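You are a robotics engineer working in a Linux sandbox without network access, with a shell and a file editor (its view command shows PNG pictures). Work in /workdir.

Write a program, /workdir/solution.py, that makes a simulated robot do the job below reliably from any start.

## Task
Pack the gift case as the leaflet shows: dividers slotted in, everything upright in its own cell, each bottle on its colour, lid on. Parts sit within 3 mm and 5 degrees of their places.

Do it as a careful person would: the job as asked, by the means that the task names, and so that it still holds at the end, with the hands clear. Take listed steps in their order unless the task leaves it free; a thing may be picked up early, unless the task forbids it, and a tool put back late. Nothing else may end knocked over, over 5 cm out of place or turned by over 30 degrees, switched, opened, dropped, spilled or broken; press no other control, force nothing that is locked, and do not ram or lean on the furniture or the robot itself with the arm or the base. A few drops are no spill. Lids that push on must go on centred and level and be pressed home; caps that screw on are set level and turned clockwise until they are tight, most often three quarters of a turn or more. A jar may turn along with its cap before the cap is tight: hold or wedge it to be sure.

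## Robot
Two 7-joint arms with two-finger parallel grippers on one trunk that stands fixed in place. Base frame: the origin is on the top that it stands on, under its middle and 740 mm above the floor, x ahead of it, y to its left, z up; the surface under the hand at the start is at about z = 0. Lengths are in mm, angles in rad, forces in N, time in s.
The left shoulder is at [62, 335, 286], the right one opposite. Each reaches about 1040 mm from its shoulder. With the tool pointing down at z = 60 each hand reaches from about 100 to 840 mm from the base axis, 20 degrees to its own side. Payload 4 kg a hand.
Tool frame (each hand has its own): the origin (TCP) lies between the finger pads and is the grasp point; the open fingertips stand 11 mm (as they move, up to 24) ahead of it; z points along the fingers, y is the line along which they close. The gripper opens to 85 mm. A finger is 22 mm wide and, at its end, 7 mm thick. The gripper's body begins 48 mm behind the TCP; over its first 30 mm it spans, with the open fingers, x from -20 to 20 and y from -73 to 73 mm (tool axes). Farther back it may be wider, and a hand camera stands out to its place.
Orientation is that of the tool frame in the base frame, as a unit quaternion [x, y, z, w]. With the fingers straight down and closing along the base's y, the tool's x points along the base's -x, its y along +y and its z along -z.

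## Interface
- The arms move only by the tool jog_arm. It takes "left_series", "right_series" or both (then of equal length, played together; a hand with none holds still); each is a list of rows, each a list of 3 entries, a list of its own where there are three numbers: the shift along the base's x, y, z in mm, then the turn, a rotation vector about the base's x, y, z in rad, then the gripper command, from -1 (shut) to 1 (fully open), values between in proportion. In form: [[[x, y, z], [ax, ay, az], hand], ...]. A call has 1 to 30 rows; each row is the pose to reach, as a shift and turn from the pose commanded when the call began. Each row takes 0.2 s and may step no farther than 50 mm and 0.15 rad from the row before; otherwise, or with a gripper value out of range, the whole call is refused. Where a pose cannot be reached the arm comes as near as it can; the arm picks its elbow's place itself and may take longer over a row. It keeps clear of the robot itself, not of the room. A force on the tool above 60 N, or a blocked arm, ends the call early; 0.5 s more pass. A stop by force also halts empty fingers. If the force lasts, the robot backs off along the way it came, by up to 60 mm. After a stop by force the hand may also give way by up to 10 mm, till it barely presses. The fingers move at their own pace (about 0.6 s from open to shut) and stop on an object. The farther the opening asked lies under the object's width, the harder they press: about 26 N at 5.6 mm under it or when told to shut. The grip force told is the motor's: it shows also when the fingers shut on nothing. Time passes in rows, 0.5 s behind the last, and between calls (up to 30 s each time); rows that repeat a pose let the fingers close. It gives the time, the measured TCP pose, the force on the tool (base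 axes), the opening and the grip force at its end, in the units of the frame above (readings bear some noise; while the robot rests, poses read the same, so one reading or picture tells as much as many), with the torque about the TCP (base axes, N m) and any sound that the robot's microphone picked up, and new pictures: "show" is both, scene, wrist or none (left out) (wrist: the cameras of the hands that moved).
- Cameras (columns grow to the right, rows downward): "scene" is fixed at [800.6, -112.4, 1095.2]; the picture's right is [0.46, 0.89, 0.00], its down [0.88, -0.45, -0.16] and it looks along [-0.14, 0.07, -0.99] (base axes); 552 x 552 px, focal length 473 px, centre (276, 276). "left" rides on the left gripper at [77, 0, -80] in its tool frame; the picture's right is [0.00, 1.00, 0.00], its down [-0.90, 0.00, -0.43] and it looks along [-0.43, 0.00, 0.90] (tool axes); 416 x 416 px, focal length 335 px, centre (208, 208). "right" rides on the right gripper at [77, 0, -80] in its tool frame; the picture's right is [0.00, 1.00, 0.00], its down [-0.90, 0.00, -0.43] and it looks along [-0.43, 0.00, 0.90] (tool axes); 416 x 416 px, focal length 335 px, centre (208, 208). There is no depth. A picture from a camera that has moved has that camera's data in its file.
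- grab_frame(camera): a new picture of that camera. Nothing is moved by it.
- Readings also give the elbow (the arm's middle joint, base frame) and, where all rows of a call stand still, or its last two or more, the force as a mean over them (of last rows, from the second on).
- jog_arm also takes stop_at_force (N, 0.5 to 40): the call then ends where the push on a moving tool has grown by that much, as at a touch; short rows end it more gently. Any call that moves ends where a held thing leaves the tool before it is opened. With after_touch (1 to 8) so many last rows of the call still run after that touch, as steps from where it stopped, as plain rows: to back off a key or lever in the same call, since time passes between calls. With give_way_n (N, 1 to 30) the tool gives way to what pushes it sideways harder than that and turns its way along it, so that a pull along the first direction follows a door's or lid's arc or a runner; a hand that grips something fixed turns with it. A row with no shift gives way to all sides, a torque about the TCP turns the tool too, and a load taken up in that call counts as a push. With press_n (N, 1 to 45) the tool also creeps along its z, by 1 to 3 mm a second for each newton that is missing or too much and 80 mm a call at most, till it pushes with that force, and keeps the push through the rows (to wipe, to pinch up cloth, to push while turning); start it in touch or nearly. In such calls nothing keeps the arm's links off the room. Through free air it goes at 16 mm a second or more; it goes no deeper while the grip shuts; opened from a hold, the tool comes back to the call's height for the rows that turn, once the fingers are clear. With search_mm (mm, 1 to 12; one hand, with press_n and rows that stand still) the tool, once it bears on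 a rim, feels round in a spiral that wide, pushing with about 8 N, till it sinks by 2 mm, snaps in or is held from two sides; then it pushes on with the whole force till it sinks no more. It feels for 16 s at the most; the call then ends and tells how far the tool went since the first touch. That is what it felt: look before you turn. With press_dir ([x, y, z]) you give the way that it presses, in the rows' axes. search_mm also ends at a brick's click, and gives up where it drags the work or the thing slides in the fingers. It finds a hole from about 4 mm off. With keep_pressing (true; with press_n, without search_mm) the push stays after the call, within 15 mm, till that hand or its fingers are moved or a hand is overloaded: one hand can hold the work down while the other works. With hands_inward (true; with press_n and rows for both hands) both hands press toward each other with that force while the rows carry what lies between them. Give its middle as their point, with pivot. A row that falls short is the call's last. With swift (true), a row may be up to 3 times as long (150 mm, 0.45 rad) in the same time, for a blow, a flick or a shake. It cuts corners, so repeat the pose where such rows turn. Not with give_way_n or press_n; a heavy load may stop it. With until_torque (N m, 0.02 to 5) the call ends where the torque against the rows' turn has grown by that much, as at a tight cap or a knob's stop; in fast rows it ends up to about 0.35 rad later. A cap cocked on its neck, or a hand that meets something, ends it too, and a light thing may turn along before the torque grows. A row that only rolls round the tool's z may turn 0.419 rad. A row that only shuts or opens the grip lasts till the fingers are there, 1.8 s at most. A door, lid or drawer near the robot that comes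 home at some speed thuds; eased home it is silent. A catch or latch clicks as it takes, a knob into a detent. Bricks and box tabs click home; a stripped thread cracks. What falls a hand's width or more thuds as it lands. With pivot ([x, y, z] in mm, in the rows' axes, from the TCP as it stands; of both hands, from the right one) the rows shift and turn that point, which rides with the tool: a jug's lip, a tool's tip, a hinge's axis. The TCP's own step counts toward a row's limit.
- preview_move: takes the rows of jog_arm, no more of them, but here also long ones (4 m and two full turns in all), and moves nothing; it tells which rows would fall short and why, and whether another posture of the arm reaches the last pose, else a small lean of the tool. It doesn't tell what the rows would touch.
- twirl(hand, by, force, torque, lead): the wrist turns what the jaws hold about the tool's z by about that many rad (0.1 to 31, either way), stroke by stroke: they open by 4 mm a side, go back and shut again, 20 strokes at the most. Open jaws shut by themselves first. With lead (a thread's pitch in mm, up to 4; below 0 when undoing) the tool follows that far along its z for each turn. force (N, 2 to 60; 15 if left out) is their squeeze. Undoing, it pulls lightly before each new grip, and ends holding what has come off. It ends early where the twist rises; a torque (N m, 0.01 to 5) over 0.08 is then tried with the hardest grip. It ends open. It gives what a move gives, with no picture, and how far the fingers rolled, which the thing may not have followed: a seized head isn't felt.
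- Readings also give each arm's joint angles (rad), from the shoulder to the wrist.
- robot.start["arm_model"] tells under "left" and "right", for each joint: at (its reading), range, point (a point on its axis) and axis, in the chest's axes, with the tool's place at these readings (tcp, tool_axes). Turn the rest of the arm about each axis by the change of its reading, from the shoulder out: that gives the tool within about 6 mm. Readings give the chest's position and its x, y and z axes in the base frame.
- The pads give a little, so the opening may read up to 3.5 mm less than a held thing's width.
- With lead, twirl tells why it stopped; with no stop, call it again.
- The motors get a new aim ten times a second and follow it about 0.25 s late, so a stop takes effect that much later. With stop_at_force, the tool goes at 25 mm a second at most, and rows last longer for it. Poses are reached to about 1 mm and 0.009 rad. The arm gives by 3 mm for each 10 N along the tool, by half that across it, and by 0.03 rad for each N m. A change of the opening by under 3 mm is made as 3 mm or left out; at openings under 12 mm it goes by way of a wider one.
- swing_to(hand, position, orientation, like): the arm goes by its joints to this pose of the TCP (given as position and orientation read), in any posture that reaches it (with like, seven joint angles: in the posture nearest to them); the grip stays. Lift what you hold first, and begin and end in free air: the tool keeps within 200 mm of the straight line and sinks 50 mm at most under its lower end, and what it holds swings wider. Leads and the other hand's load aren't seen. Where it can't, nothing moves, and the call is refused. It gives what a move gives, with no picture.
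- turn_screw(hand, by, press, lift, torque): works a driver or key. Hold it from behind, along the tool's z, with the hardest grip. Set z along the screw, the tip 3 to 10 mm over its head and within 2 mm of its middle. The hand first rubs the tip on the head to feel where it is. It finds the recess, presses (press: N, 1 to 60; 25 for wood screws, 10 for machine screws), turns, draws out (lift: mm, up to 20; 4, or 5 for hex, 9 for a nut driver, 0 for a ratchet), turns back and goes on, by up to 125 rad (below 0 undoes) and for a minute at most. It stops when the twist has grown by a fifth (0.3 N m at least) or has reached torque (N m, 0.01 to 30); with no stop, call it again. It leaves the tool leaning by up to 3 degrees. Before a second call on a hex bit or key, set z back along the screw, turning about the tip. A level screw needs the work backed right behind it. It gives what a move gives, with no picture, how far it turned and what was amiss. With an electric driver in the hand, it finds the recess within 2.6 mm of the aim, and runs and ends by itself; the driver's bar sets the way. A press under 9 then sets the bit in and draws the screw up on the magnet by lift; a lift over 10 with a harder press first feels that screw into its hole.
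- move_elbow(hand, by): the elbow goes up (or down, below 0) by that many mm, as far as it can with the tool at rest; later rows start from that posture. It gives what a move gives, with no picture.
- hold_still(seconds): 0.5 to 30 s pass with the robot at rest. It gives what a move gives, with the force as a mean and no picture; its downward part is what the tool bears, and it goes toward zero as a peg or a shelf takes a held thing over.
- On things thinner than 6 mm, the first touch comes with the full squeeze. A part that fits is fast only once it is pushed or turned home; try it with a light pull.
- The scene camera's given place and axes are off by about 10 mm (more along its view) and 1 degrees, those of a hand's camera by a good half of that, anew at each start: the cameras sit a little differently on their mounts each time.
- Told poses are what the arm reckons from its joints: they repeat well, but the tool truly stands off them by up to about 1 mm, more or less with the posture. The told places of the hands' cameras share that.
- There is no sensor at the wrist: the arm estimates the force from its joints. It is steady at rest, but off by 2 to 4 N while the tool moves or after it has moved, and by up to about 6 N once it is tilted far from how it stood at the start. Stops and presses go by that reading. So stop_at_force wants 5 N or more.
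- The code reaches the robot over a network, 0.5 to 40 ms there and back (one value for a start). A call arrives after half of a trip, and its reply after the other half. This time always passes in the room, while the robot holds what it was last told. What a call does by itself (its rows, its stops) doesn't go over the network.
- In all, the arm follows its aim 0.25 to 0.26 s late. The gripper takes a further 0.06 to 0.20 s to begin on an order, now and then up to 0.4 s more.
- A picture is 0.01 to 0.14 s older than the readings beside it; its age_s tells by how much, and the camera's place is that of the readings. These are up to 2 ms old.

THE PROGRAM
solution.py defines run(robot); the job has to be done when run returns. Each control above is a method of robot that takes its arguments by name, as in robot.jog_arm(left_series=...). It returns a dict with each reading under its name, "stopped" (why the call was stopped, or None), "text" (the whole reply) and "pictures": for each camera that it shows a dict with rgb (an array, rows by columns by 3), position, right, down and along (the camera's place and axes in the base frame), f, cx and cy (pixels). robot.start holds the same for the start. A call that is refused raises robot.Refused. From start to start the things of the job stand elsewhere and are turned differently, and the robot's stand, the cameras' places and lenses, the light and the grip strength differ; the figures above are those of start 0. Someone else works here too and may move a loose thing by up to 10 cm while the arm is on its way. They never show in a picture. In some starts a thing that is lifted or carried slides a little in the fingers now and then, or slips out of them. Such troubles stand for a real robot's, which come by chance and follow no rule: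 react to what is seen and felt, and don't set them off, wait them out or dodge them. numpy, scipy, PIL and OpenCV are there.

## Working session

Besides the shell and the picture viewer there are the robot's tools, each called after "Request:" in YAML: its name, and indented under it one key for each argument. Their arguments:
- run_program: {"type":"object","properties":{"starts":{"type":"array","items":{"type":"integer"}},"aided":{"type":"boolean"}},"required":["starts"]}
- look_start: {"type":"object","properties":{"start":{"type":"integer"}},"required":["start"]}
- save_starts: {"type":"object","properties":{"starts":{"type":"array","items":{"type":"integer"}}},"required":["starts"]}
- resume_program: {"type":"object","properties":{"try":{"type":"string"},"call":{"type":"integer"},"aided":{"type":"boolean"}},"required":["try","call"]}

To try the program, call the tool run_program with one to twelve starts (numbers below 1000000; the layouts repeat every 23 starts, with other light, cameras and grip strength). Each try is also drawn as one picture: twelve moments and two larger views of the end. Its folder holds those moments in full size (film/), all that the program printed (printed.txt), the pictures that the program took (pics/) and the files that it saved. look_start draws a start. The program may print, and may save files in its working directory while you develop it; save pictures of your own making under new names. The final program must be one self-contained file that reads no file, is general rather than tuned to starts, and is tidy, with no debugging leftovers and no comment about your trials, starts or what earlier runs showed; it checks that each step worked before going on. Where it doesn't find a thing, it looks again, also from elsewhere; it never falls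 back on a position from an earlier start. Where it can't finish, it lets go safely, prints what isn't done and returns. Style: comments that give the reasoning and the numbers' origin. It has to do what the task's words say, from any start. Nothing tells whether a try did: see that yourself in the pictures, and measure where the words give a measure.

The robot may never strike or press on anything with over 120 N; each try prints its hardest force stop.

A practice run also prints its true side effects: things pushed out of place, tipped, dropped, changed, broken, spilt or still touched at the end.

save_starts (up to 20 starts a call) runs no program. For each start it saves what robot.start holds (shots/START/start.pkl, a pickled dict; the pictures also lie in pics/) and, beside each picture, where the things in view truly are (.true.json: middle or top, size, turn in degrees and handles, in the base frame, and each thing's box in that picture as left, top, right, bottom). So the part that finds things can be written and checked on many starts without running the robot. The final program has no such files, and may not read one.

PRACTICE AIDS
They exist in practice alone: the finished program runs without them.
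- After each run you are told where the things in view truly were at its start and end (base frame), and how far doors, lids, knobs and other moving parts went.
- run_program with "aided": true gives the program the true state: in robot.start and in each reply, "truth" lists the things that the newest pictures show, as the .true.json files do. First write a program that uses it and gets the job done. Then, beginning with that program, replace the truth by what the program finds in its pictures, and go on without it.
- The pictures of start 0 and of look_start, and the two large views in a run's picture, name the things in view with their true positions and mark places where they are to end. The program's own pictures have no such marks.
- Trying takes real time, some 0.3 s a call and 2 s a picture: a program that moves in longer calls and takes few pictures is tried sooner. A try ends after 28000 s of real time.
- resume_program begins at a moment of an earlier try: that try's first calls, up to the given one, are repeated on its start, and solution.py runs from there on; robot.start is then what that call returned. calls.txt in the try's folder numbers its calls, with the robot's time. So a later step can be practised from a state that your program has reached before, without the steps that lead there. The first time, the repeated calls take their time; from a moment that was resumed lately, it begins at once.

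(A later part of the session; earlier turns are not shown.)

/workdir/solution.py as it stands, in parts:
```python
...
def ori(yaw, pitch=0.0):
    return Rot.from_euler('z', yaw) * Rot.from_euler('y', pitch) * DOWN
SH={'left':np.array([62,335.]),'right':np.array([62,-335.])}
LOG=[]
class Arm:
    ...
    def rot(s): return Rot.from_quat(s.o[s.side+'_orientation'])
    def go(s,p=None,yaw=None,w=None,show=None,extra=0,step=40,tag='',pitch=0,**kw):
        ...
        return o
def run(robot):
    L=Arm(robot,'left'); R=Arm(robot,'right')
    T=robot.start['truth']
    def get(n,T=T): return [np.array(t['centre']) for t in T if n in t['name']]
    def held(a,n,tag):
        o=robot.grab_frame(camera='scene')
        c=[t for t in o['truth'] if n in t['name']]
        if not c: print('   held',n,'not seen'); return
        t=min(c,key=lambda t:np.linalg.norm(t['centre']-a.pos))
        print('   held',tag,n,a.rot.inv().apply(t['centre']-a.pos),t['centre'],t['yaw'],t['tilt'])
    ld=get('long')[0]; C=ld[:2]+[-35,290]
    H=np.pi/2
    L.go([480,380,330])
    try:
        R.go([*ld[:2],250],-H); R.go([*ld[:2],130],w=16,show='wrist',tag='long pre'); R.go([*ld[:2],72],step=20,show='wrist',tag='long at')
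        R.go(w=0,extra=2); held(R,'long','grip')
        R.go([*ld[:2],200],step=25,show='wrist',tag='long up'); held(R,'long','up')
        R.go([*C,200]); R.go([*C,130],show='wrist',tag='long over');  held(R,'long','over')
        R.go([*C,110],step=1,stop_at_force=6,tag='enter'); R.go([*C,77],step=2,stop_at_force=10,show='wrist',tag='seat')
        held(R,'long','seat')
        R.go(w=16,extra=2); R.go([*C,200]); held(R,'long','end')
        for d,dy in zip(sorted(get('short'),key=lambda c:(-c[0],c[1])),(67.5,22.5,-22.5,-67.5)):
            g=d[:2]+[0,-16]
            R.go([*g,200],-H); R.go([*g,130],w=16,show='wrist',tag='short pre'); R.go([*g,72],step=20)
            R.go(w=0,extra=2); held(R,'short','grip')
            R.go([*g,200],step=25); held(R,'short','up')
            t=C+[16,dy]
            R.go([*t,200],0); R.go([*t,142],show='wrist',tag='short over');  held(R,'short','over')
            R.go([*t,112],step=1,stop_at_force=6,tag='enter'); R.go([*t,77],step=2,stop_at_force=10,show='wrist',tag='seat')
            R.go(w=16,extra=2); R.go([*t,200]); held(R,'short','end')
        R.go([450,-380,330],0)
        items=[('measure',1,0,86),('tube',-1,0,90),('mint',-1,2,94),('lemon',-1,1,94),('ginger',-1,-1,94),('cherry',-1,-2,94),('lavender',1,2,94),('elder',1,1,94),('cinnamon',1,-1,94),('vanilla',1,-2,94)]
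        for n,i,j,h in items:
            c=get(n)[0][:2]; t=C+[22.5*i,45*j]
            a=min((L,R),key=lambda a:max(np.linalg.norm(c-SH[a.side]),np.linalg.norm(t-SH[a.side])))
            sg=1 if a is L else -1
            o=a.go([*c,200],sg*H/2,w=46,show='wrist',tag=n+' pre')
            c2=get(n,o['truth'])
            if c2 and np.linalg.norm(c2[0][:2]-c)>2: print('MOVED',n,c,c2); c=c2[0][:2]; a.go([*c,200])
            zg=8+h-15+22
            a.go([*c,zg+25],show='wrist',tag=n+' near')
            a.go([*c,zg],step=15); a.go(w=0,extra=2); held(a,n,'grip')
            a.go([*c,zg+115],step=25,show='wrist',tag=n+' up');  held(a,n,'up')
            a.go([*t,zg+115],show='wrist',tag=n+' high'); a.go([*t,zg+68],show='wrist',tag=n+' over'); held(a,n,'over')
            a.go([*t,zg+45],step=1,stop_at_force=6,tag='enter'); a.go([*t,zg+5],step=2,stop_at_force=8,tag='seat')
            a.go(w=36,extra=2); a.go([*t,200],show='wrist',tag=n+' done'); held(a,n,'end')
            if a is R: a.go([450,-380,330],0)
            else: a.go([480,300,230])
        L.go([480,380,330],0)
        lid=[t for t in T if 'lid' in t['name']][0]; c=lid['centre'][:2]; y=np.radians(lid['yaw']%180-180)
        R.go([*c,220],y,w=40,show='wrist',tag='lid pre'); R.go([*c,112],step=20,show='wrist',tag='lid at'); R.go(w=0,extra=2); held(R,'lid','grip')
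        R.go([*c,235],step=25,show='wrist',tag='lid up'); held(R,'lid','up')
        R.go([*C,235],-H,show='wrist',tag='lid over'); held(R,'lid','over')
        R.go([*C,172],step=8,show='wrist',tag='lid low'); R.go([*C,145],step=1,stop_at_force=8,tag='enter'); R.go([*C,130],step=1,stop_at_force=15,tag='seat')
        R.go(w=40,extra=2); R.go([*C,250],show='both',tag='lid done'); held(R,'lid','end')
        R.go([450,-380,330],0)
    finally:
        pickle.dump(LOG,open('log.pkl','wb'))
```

View /workdir/v/a.png

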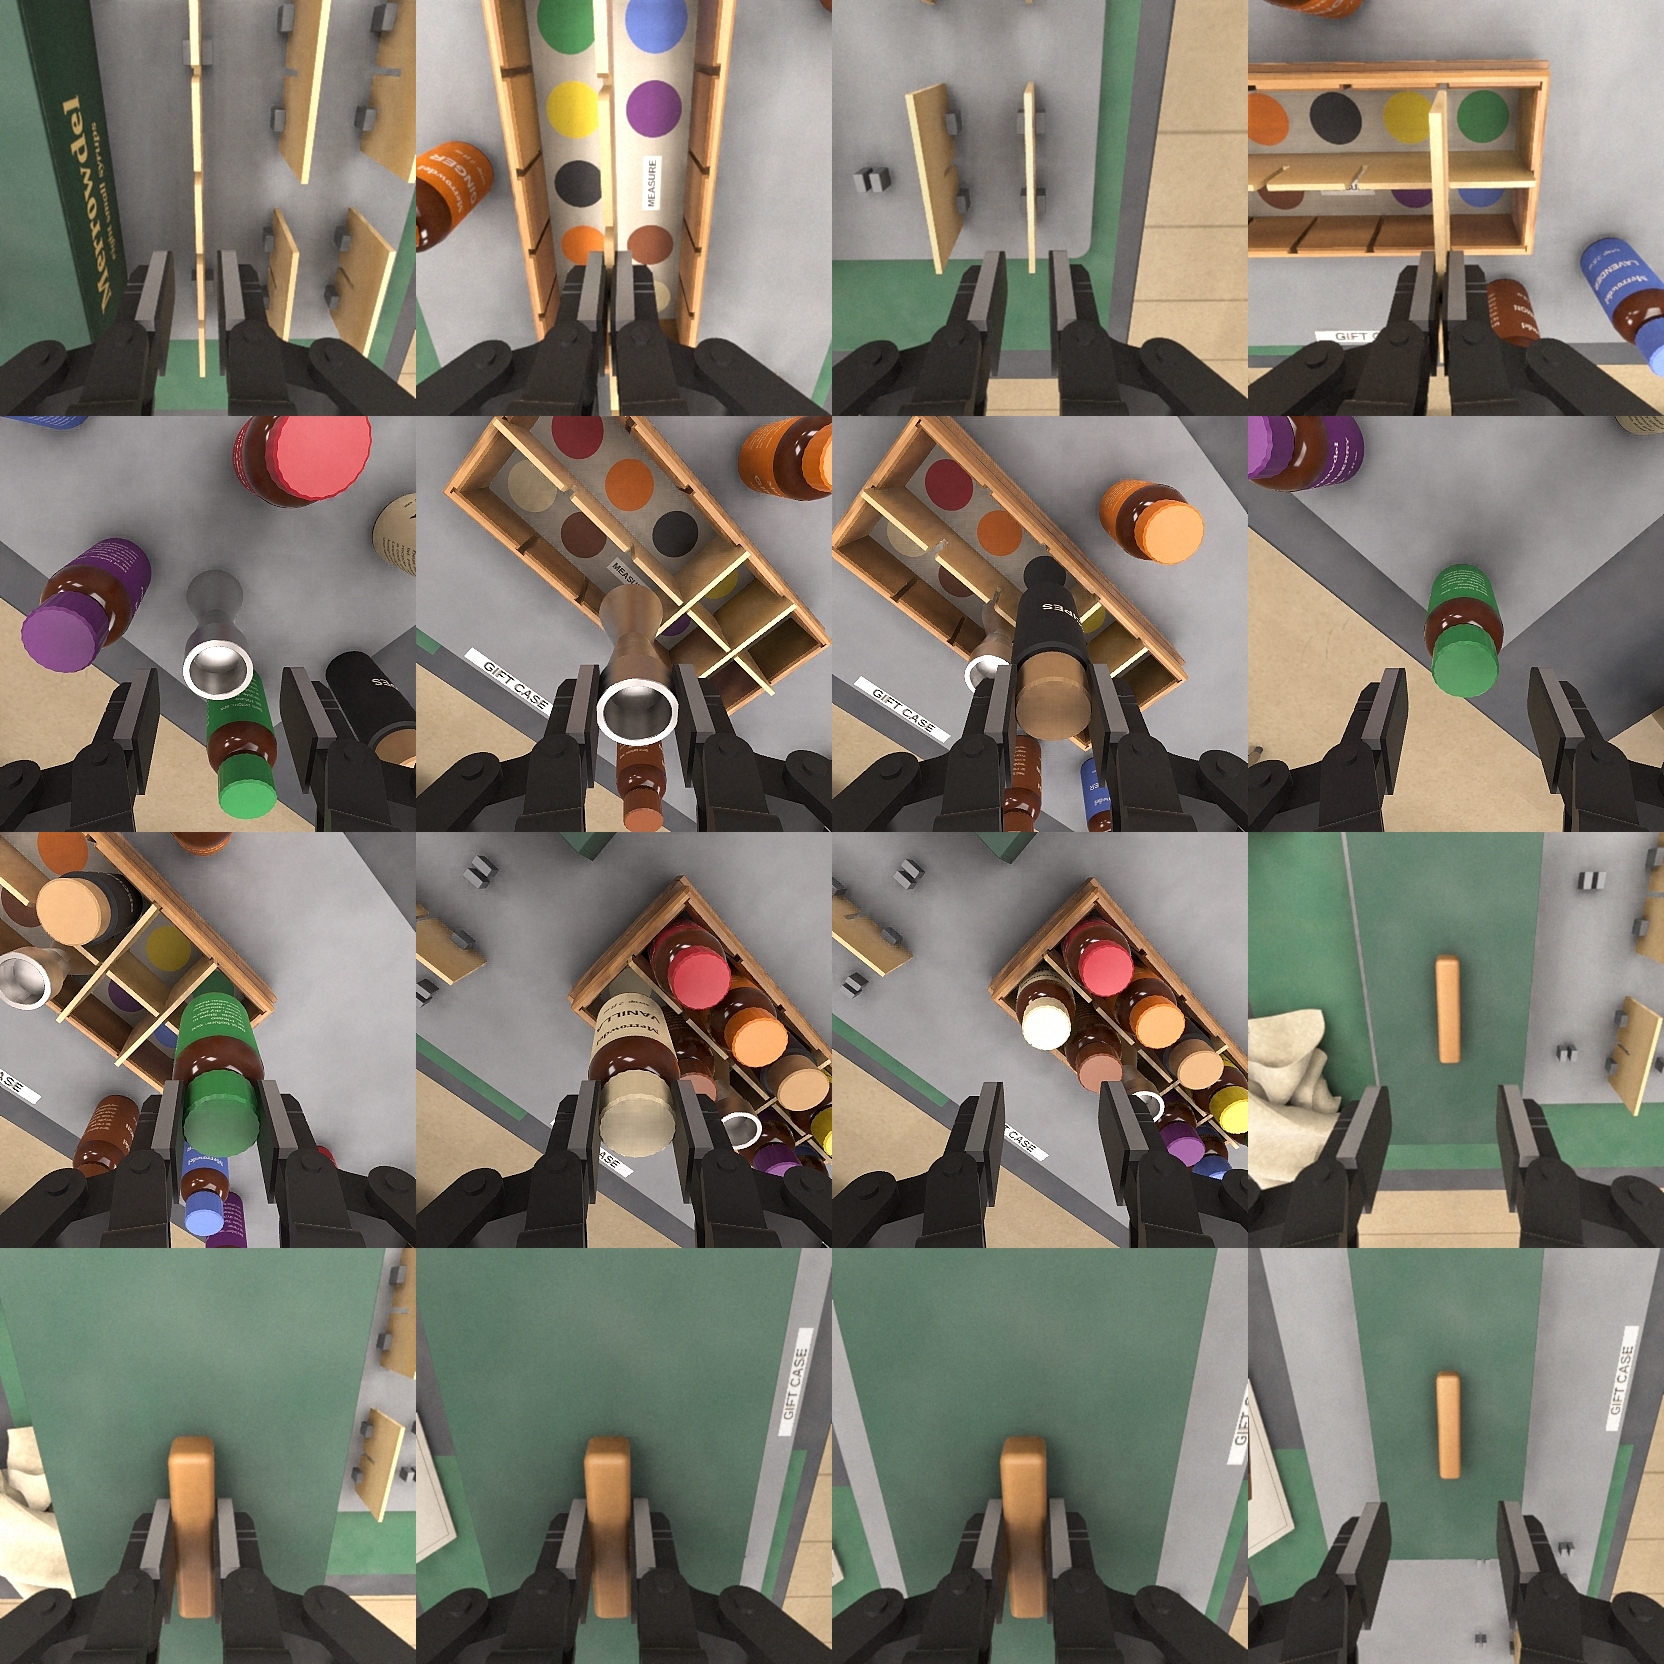

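```bash
cd /workdir; cp solution.py aided0.py; python3 - <<'E'
s=open('solution.py').read()
s=s[:s.index('def run(robot)')]
s+='''def run(robot):
    L=Arm(robot,'left'); R=Arm(robot,'right')
    K={}
    def upd(o):
        for t in o.get('truth',[]):
            if 'short' in t['name']: continue
            if t['name'] in K and np.linalg.norm(np.array(K[t['name']]['centre'])-t['centre'])>4 and not (cur[0] and cur[0] in t['name']): print('   MOVED',o.get('t'),t['name'],K[t['name']]['centre'],t['centre'],t['yaw'],t['tilt'])
            K[t['name']]=t
    cur=[None]
    upd(robot.start)
    T=robot.start['truth']
    def get(n): return [t for k,t in K.items() if n in k][0]
    def held(a,n,tag,o):
        upd(o)
        c=[t for t in o['truth'] if n in t['name']]
        if not c:
            o=robot.grab_frame(camera='scene'); upd(o); c=[t for t in o['truth'] if n in t['name']]
        if not c: print('   held',n,'not seen'); return
        t=min(c,key=lambda t:np.linalg.norm(t['centre']-a.pos))
        print('   held',tag,n,a.rot.inv().apply(t['centre']-a.pos),t['centre'],t['yaw'],t['tilt'])
    ld=np.array(get('long')['centre']); C=ld[:2]+[-35,290]
    H=np.pi/2
    def view(a,yaw,h,pitch=0):
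        Rr=ori(yaw,pitch)
        cam=Rr.apply([77,0,-80]); al=Rr.apply([-0.4314,0,0.9022]); dn=Rr.apply([-0.9022,0,-0.4314])
        al=al-0.1*dn
        a.go(np.r_[C,14]-al*(h/-al[2])-cam,yaw,pitch=pitch,show='wrist',tag='cal')
    try:
        for y in (500,300,100): L.go([470,y,340],pitch=0.2,show='wrist',tag='survey')
        L.go([480,380,330])
        for y in (-500,-300,-100): R.go([470,y,340],pitch=0.2,show='wrist',tag='survey')
        for a,sg in ((R,-1),(L,1)):
            for yaw,h,pitch in [(0,260,0.25),(H,290,0),(2*H,260,0.25),(1.5*H,250,-0.1),(H/2,250,0)]: view(a,sg*yaw,h,pitch)
            a.go([480,sg*380,330],0)
        R.go([610,-20+ld[1],230],-H,show='wrist',tag='rack')
        def pick(a,n,c,yaw,w,zg,zup):
            cur[0]=None
            for k in range(4):
                if n!='short':
                    t=get(n); c=np.array(t['centre'][:2])
                    if n=='lid': yaw=np.radians(t['yaw']%180-180)
                    if t['tilt']>10: print('TIPPED',n,t); return False
                o=a.go([*c,max(200,zg+100)],yaw,w=w,show='wrist',tag=n+' pre'); upd(o)
                if n!='short' and np.linalg.norm(get(n)['centre'][:2]-c)>2: continue
                o=a.go([*c,zg+(58 if 'sh' in n or 'long' in n else 25)],show='wrist',tag=n+' near'); upd(o)
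                if n!='short' and np.linalg.norm(get(n)['centre'][:2]-c)>2: continue
                a.go([*c,zg],step=15); cur[0]=n; o=a.go(w=0,extra=2,show='wrist',tag=n+' grip'); held(a,n,'grip',o)
                o=a.go([*c,zup],step=25,show='wrist',tag=n+' up'); held(a,n,'up',o)
                if o[a.side+'_width']>1.5: return True
                print('LOST',n); o=a.go([*c,zup],w=w,show='wrist',tag=n+' lost'); held(a,n,'lost',o)
            return False
        if pick(R,'long',ld[:2],-H,16,72,200):
            o=R.go([*C,200]); o=R.go([*C,135],show='wrist',tag='long over');  held(R,'long','over',o)
            R.go([*C,110],step=1,stop_at_force=6,tag='enter'); R.go([*C,77],step=2,stop_at_force=10,tag='seat')
            R.go(w=16,extra=2); o=R.go([*C,200],show='wrist',tag='long done'); held(R,'long','end',o)
        for d,dy in zip([ld[:2]+d for d in ([100,-65],[100,65],[50,-65],[50,65])],(67.5,22.5,-22.5,-67.5)):
            if not pick(R,'short',d+[0,-16],-H,16,72,200): continue
            t=C+[15.6,dy]
            R.go([*t,200],0); o=R.go([*t,142],show='wrist',tag='short over');  held(R,'short','over',o)
            R.go([*t,112],step=1,stop_at_force=6,tag='enter'); R.go([*t,77],step=2,stop_at_force=10,tag='seat')
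            R.go(w=16,extra=2); o=R.go([*t,200],show='wrist',tag='short done'); held(R,'short','end',o)
        R.go([450,-380,330],0)
        items=[('measure',1,0,86),('tube',-1,0,90),('mint',-1,2,94),('lemon',-1,1,94),('ginger',-1,-1,94),('cherry',-1,-2,94),('lavender',1,2,94),('elder',1,1,94),('cinnamon',1,-1,94),('vanilla',1,-2,94)]
        for n,i,j,h in items:
            c=get(n)['centre'][:2]; t=C+[22.5*i,45*j]
            a=min((L,R),key=lambda a:max(np.linalg.norm(c-SH[a.side]),np.linalg.norm(t-SH[a.side])))
            sg=1 if a is L else -1
            if a is R: L.go([480,380,230])
            zg=8+h-15+22
            if pick(a,n,c,sg*H/2,46,zg,zg+115):
                a.go([*t,zg+115]); o=a.go([*t,zg+72],show='wrist',tag=n+' over'); held(a,n,'over',o)
                a.go([*t,zg+45],step=1,stop_at_force=6,tag='enter'); o=a.go([*t,zg+5],step=2,stop_at_force=8,tag='seat')
                a.go(w=36,extra=2); o=a.go([*t,200],show='wrist',tag=n+' done'); held(a,n,'end',o)
            if a is R: a.go([450,-380,330],0)
        L.go([480,380,330],0)
        if pick(R,'lid',None,0,40,112,235):
            R.go([*C,235],-H); o=R.go([*C,176],step=8,show='wrist',tag='lid over'); held(R,'lid','over',o)
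            R.go([*C,146],step=1,stop_at_force=8,tag='enter'); R.go([*C,130],step=1,stop_at_force=15,tag='seat')
            R.go(w=40,extra=2); o=R.go([*C,250],show='wrist',tag='lid done'); held(R,'lid','end',o)
        R.go([450,-380,330],0)
    finally:
        pickle.dump(LOG,open('log.pkl','wb'))
'''
open('solution.py','w').write(s)
E
```

```text
(no output)
```

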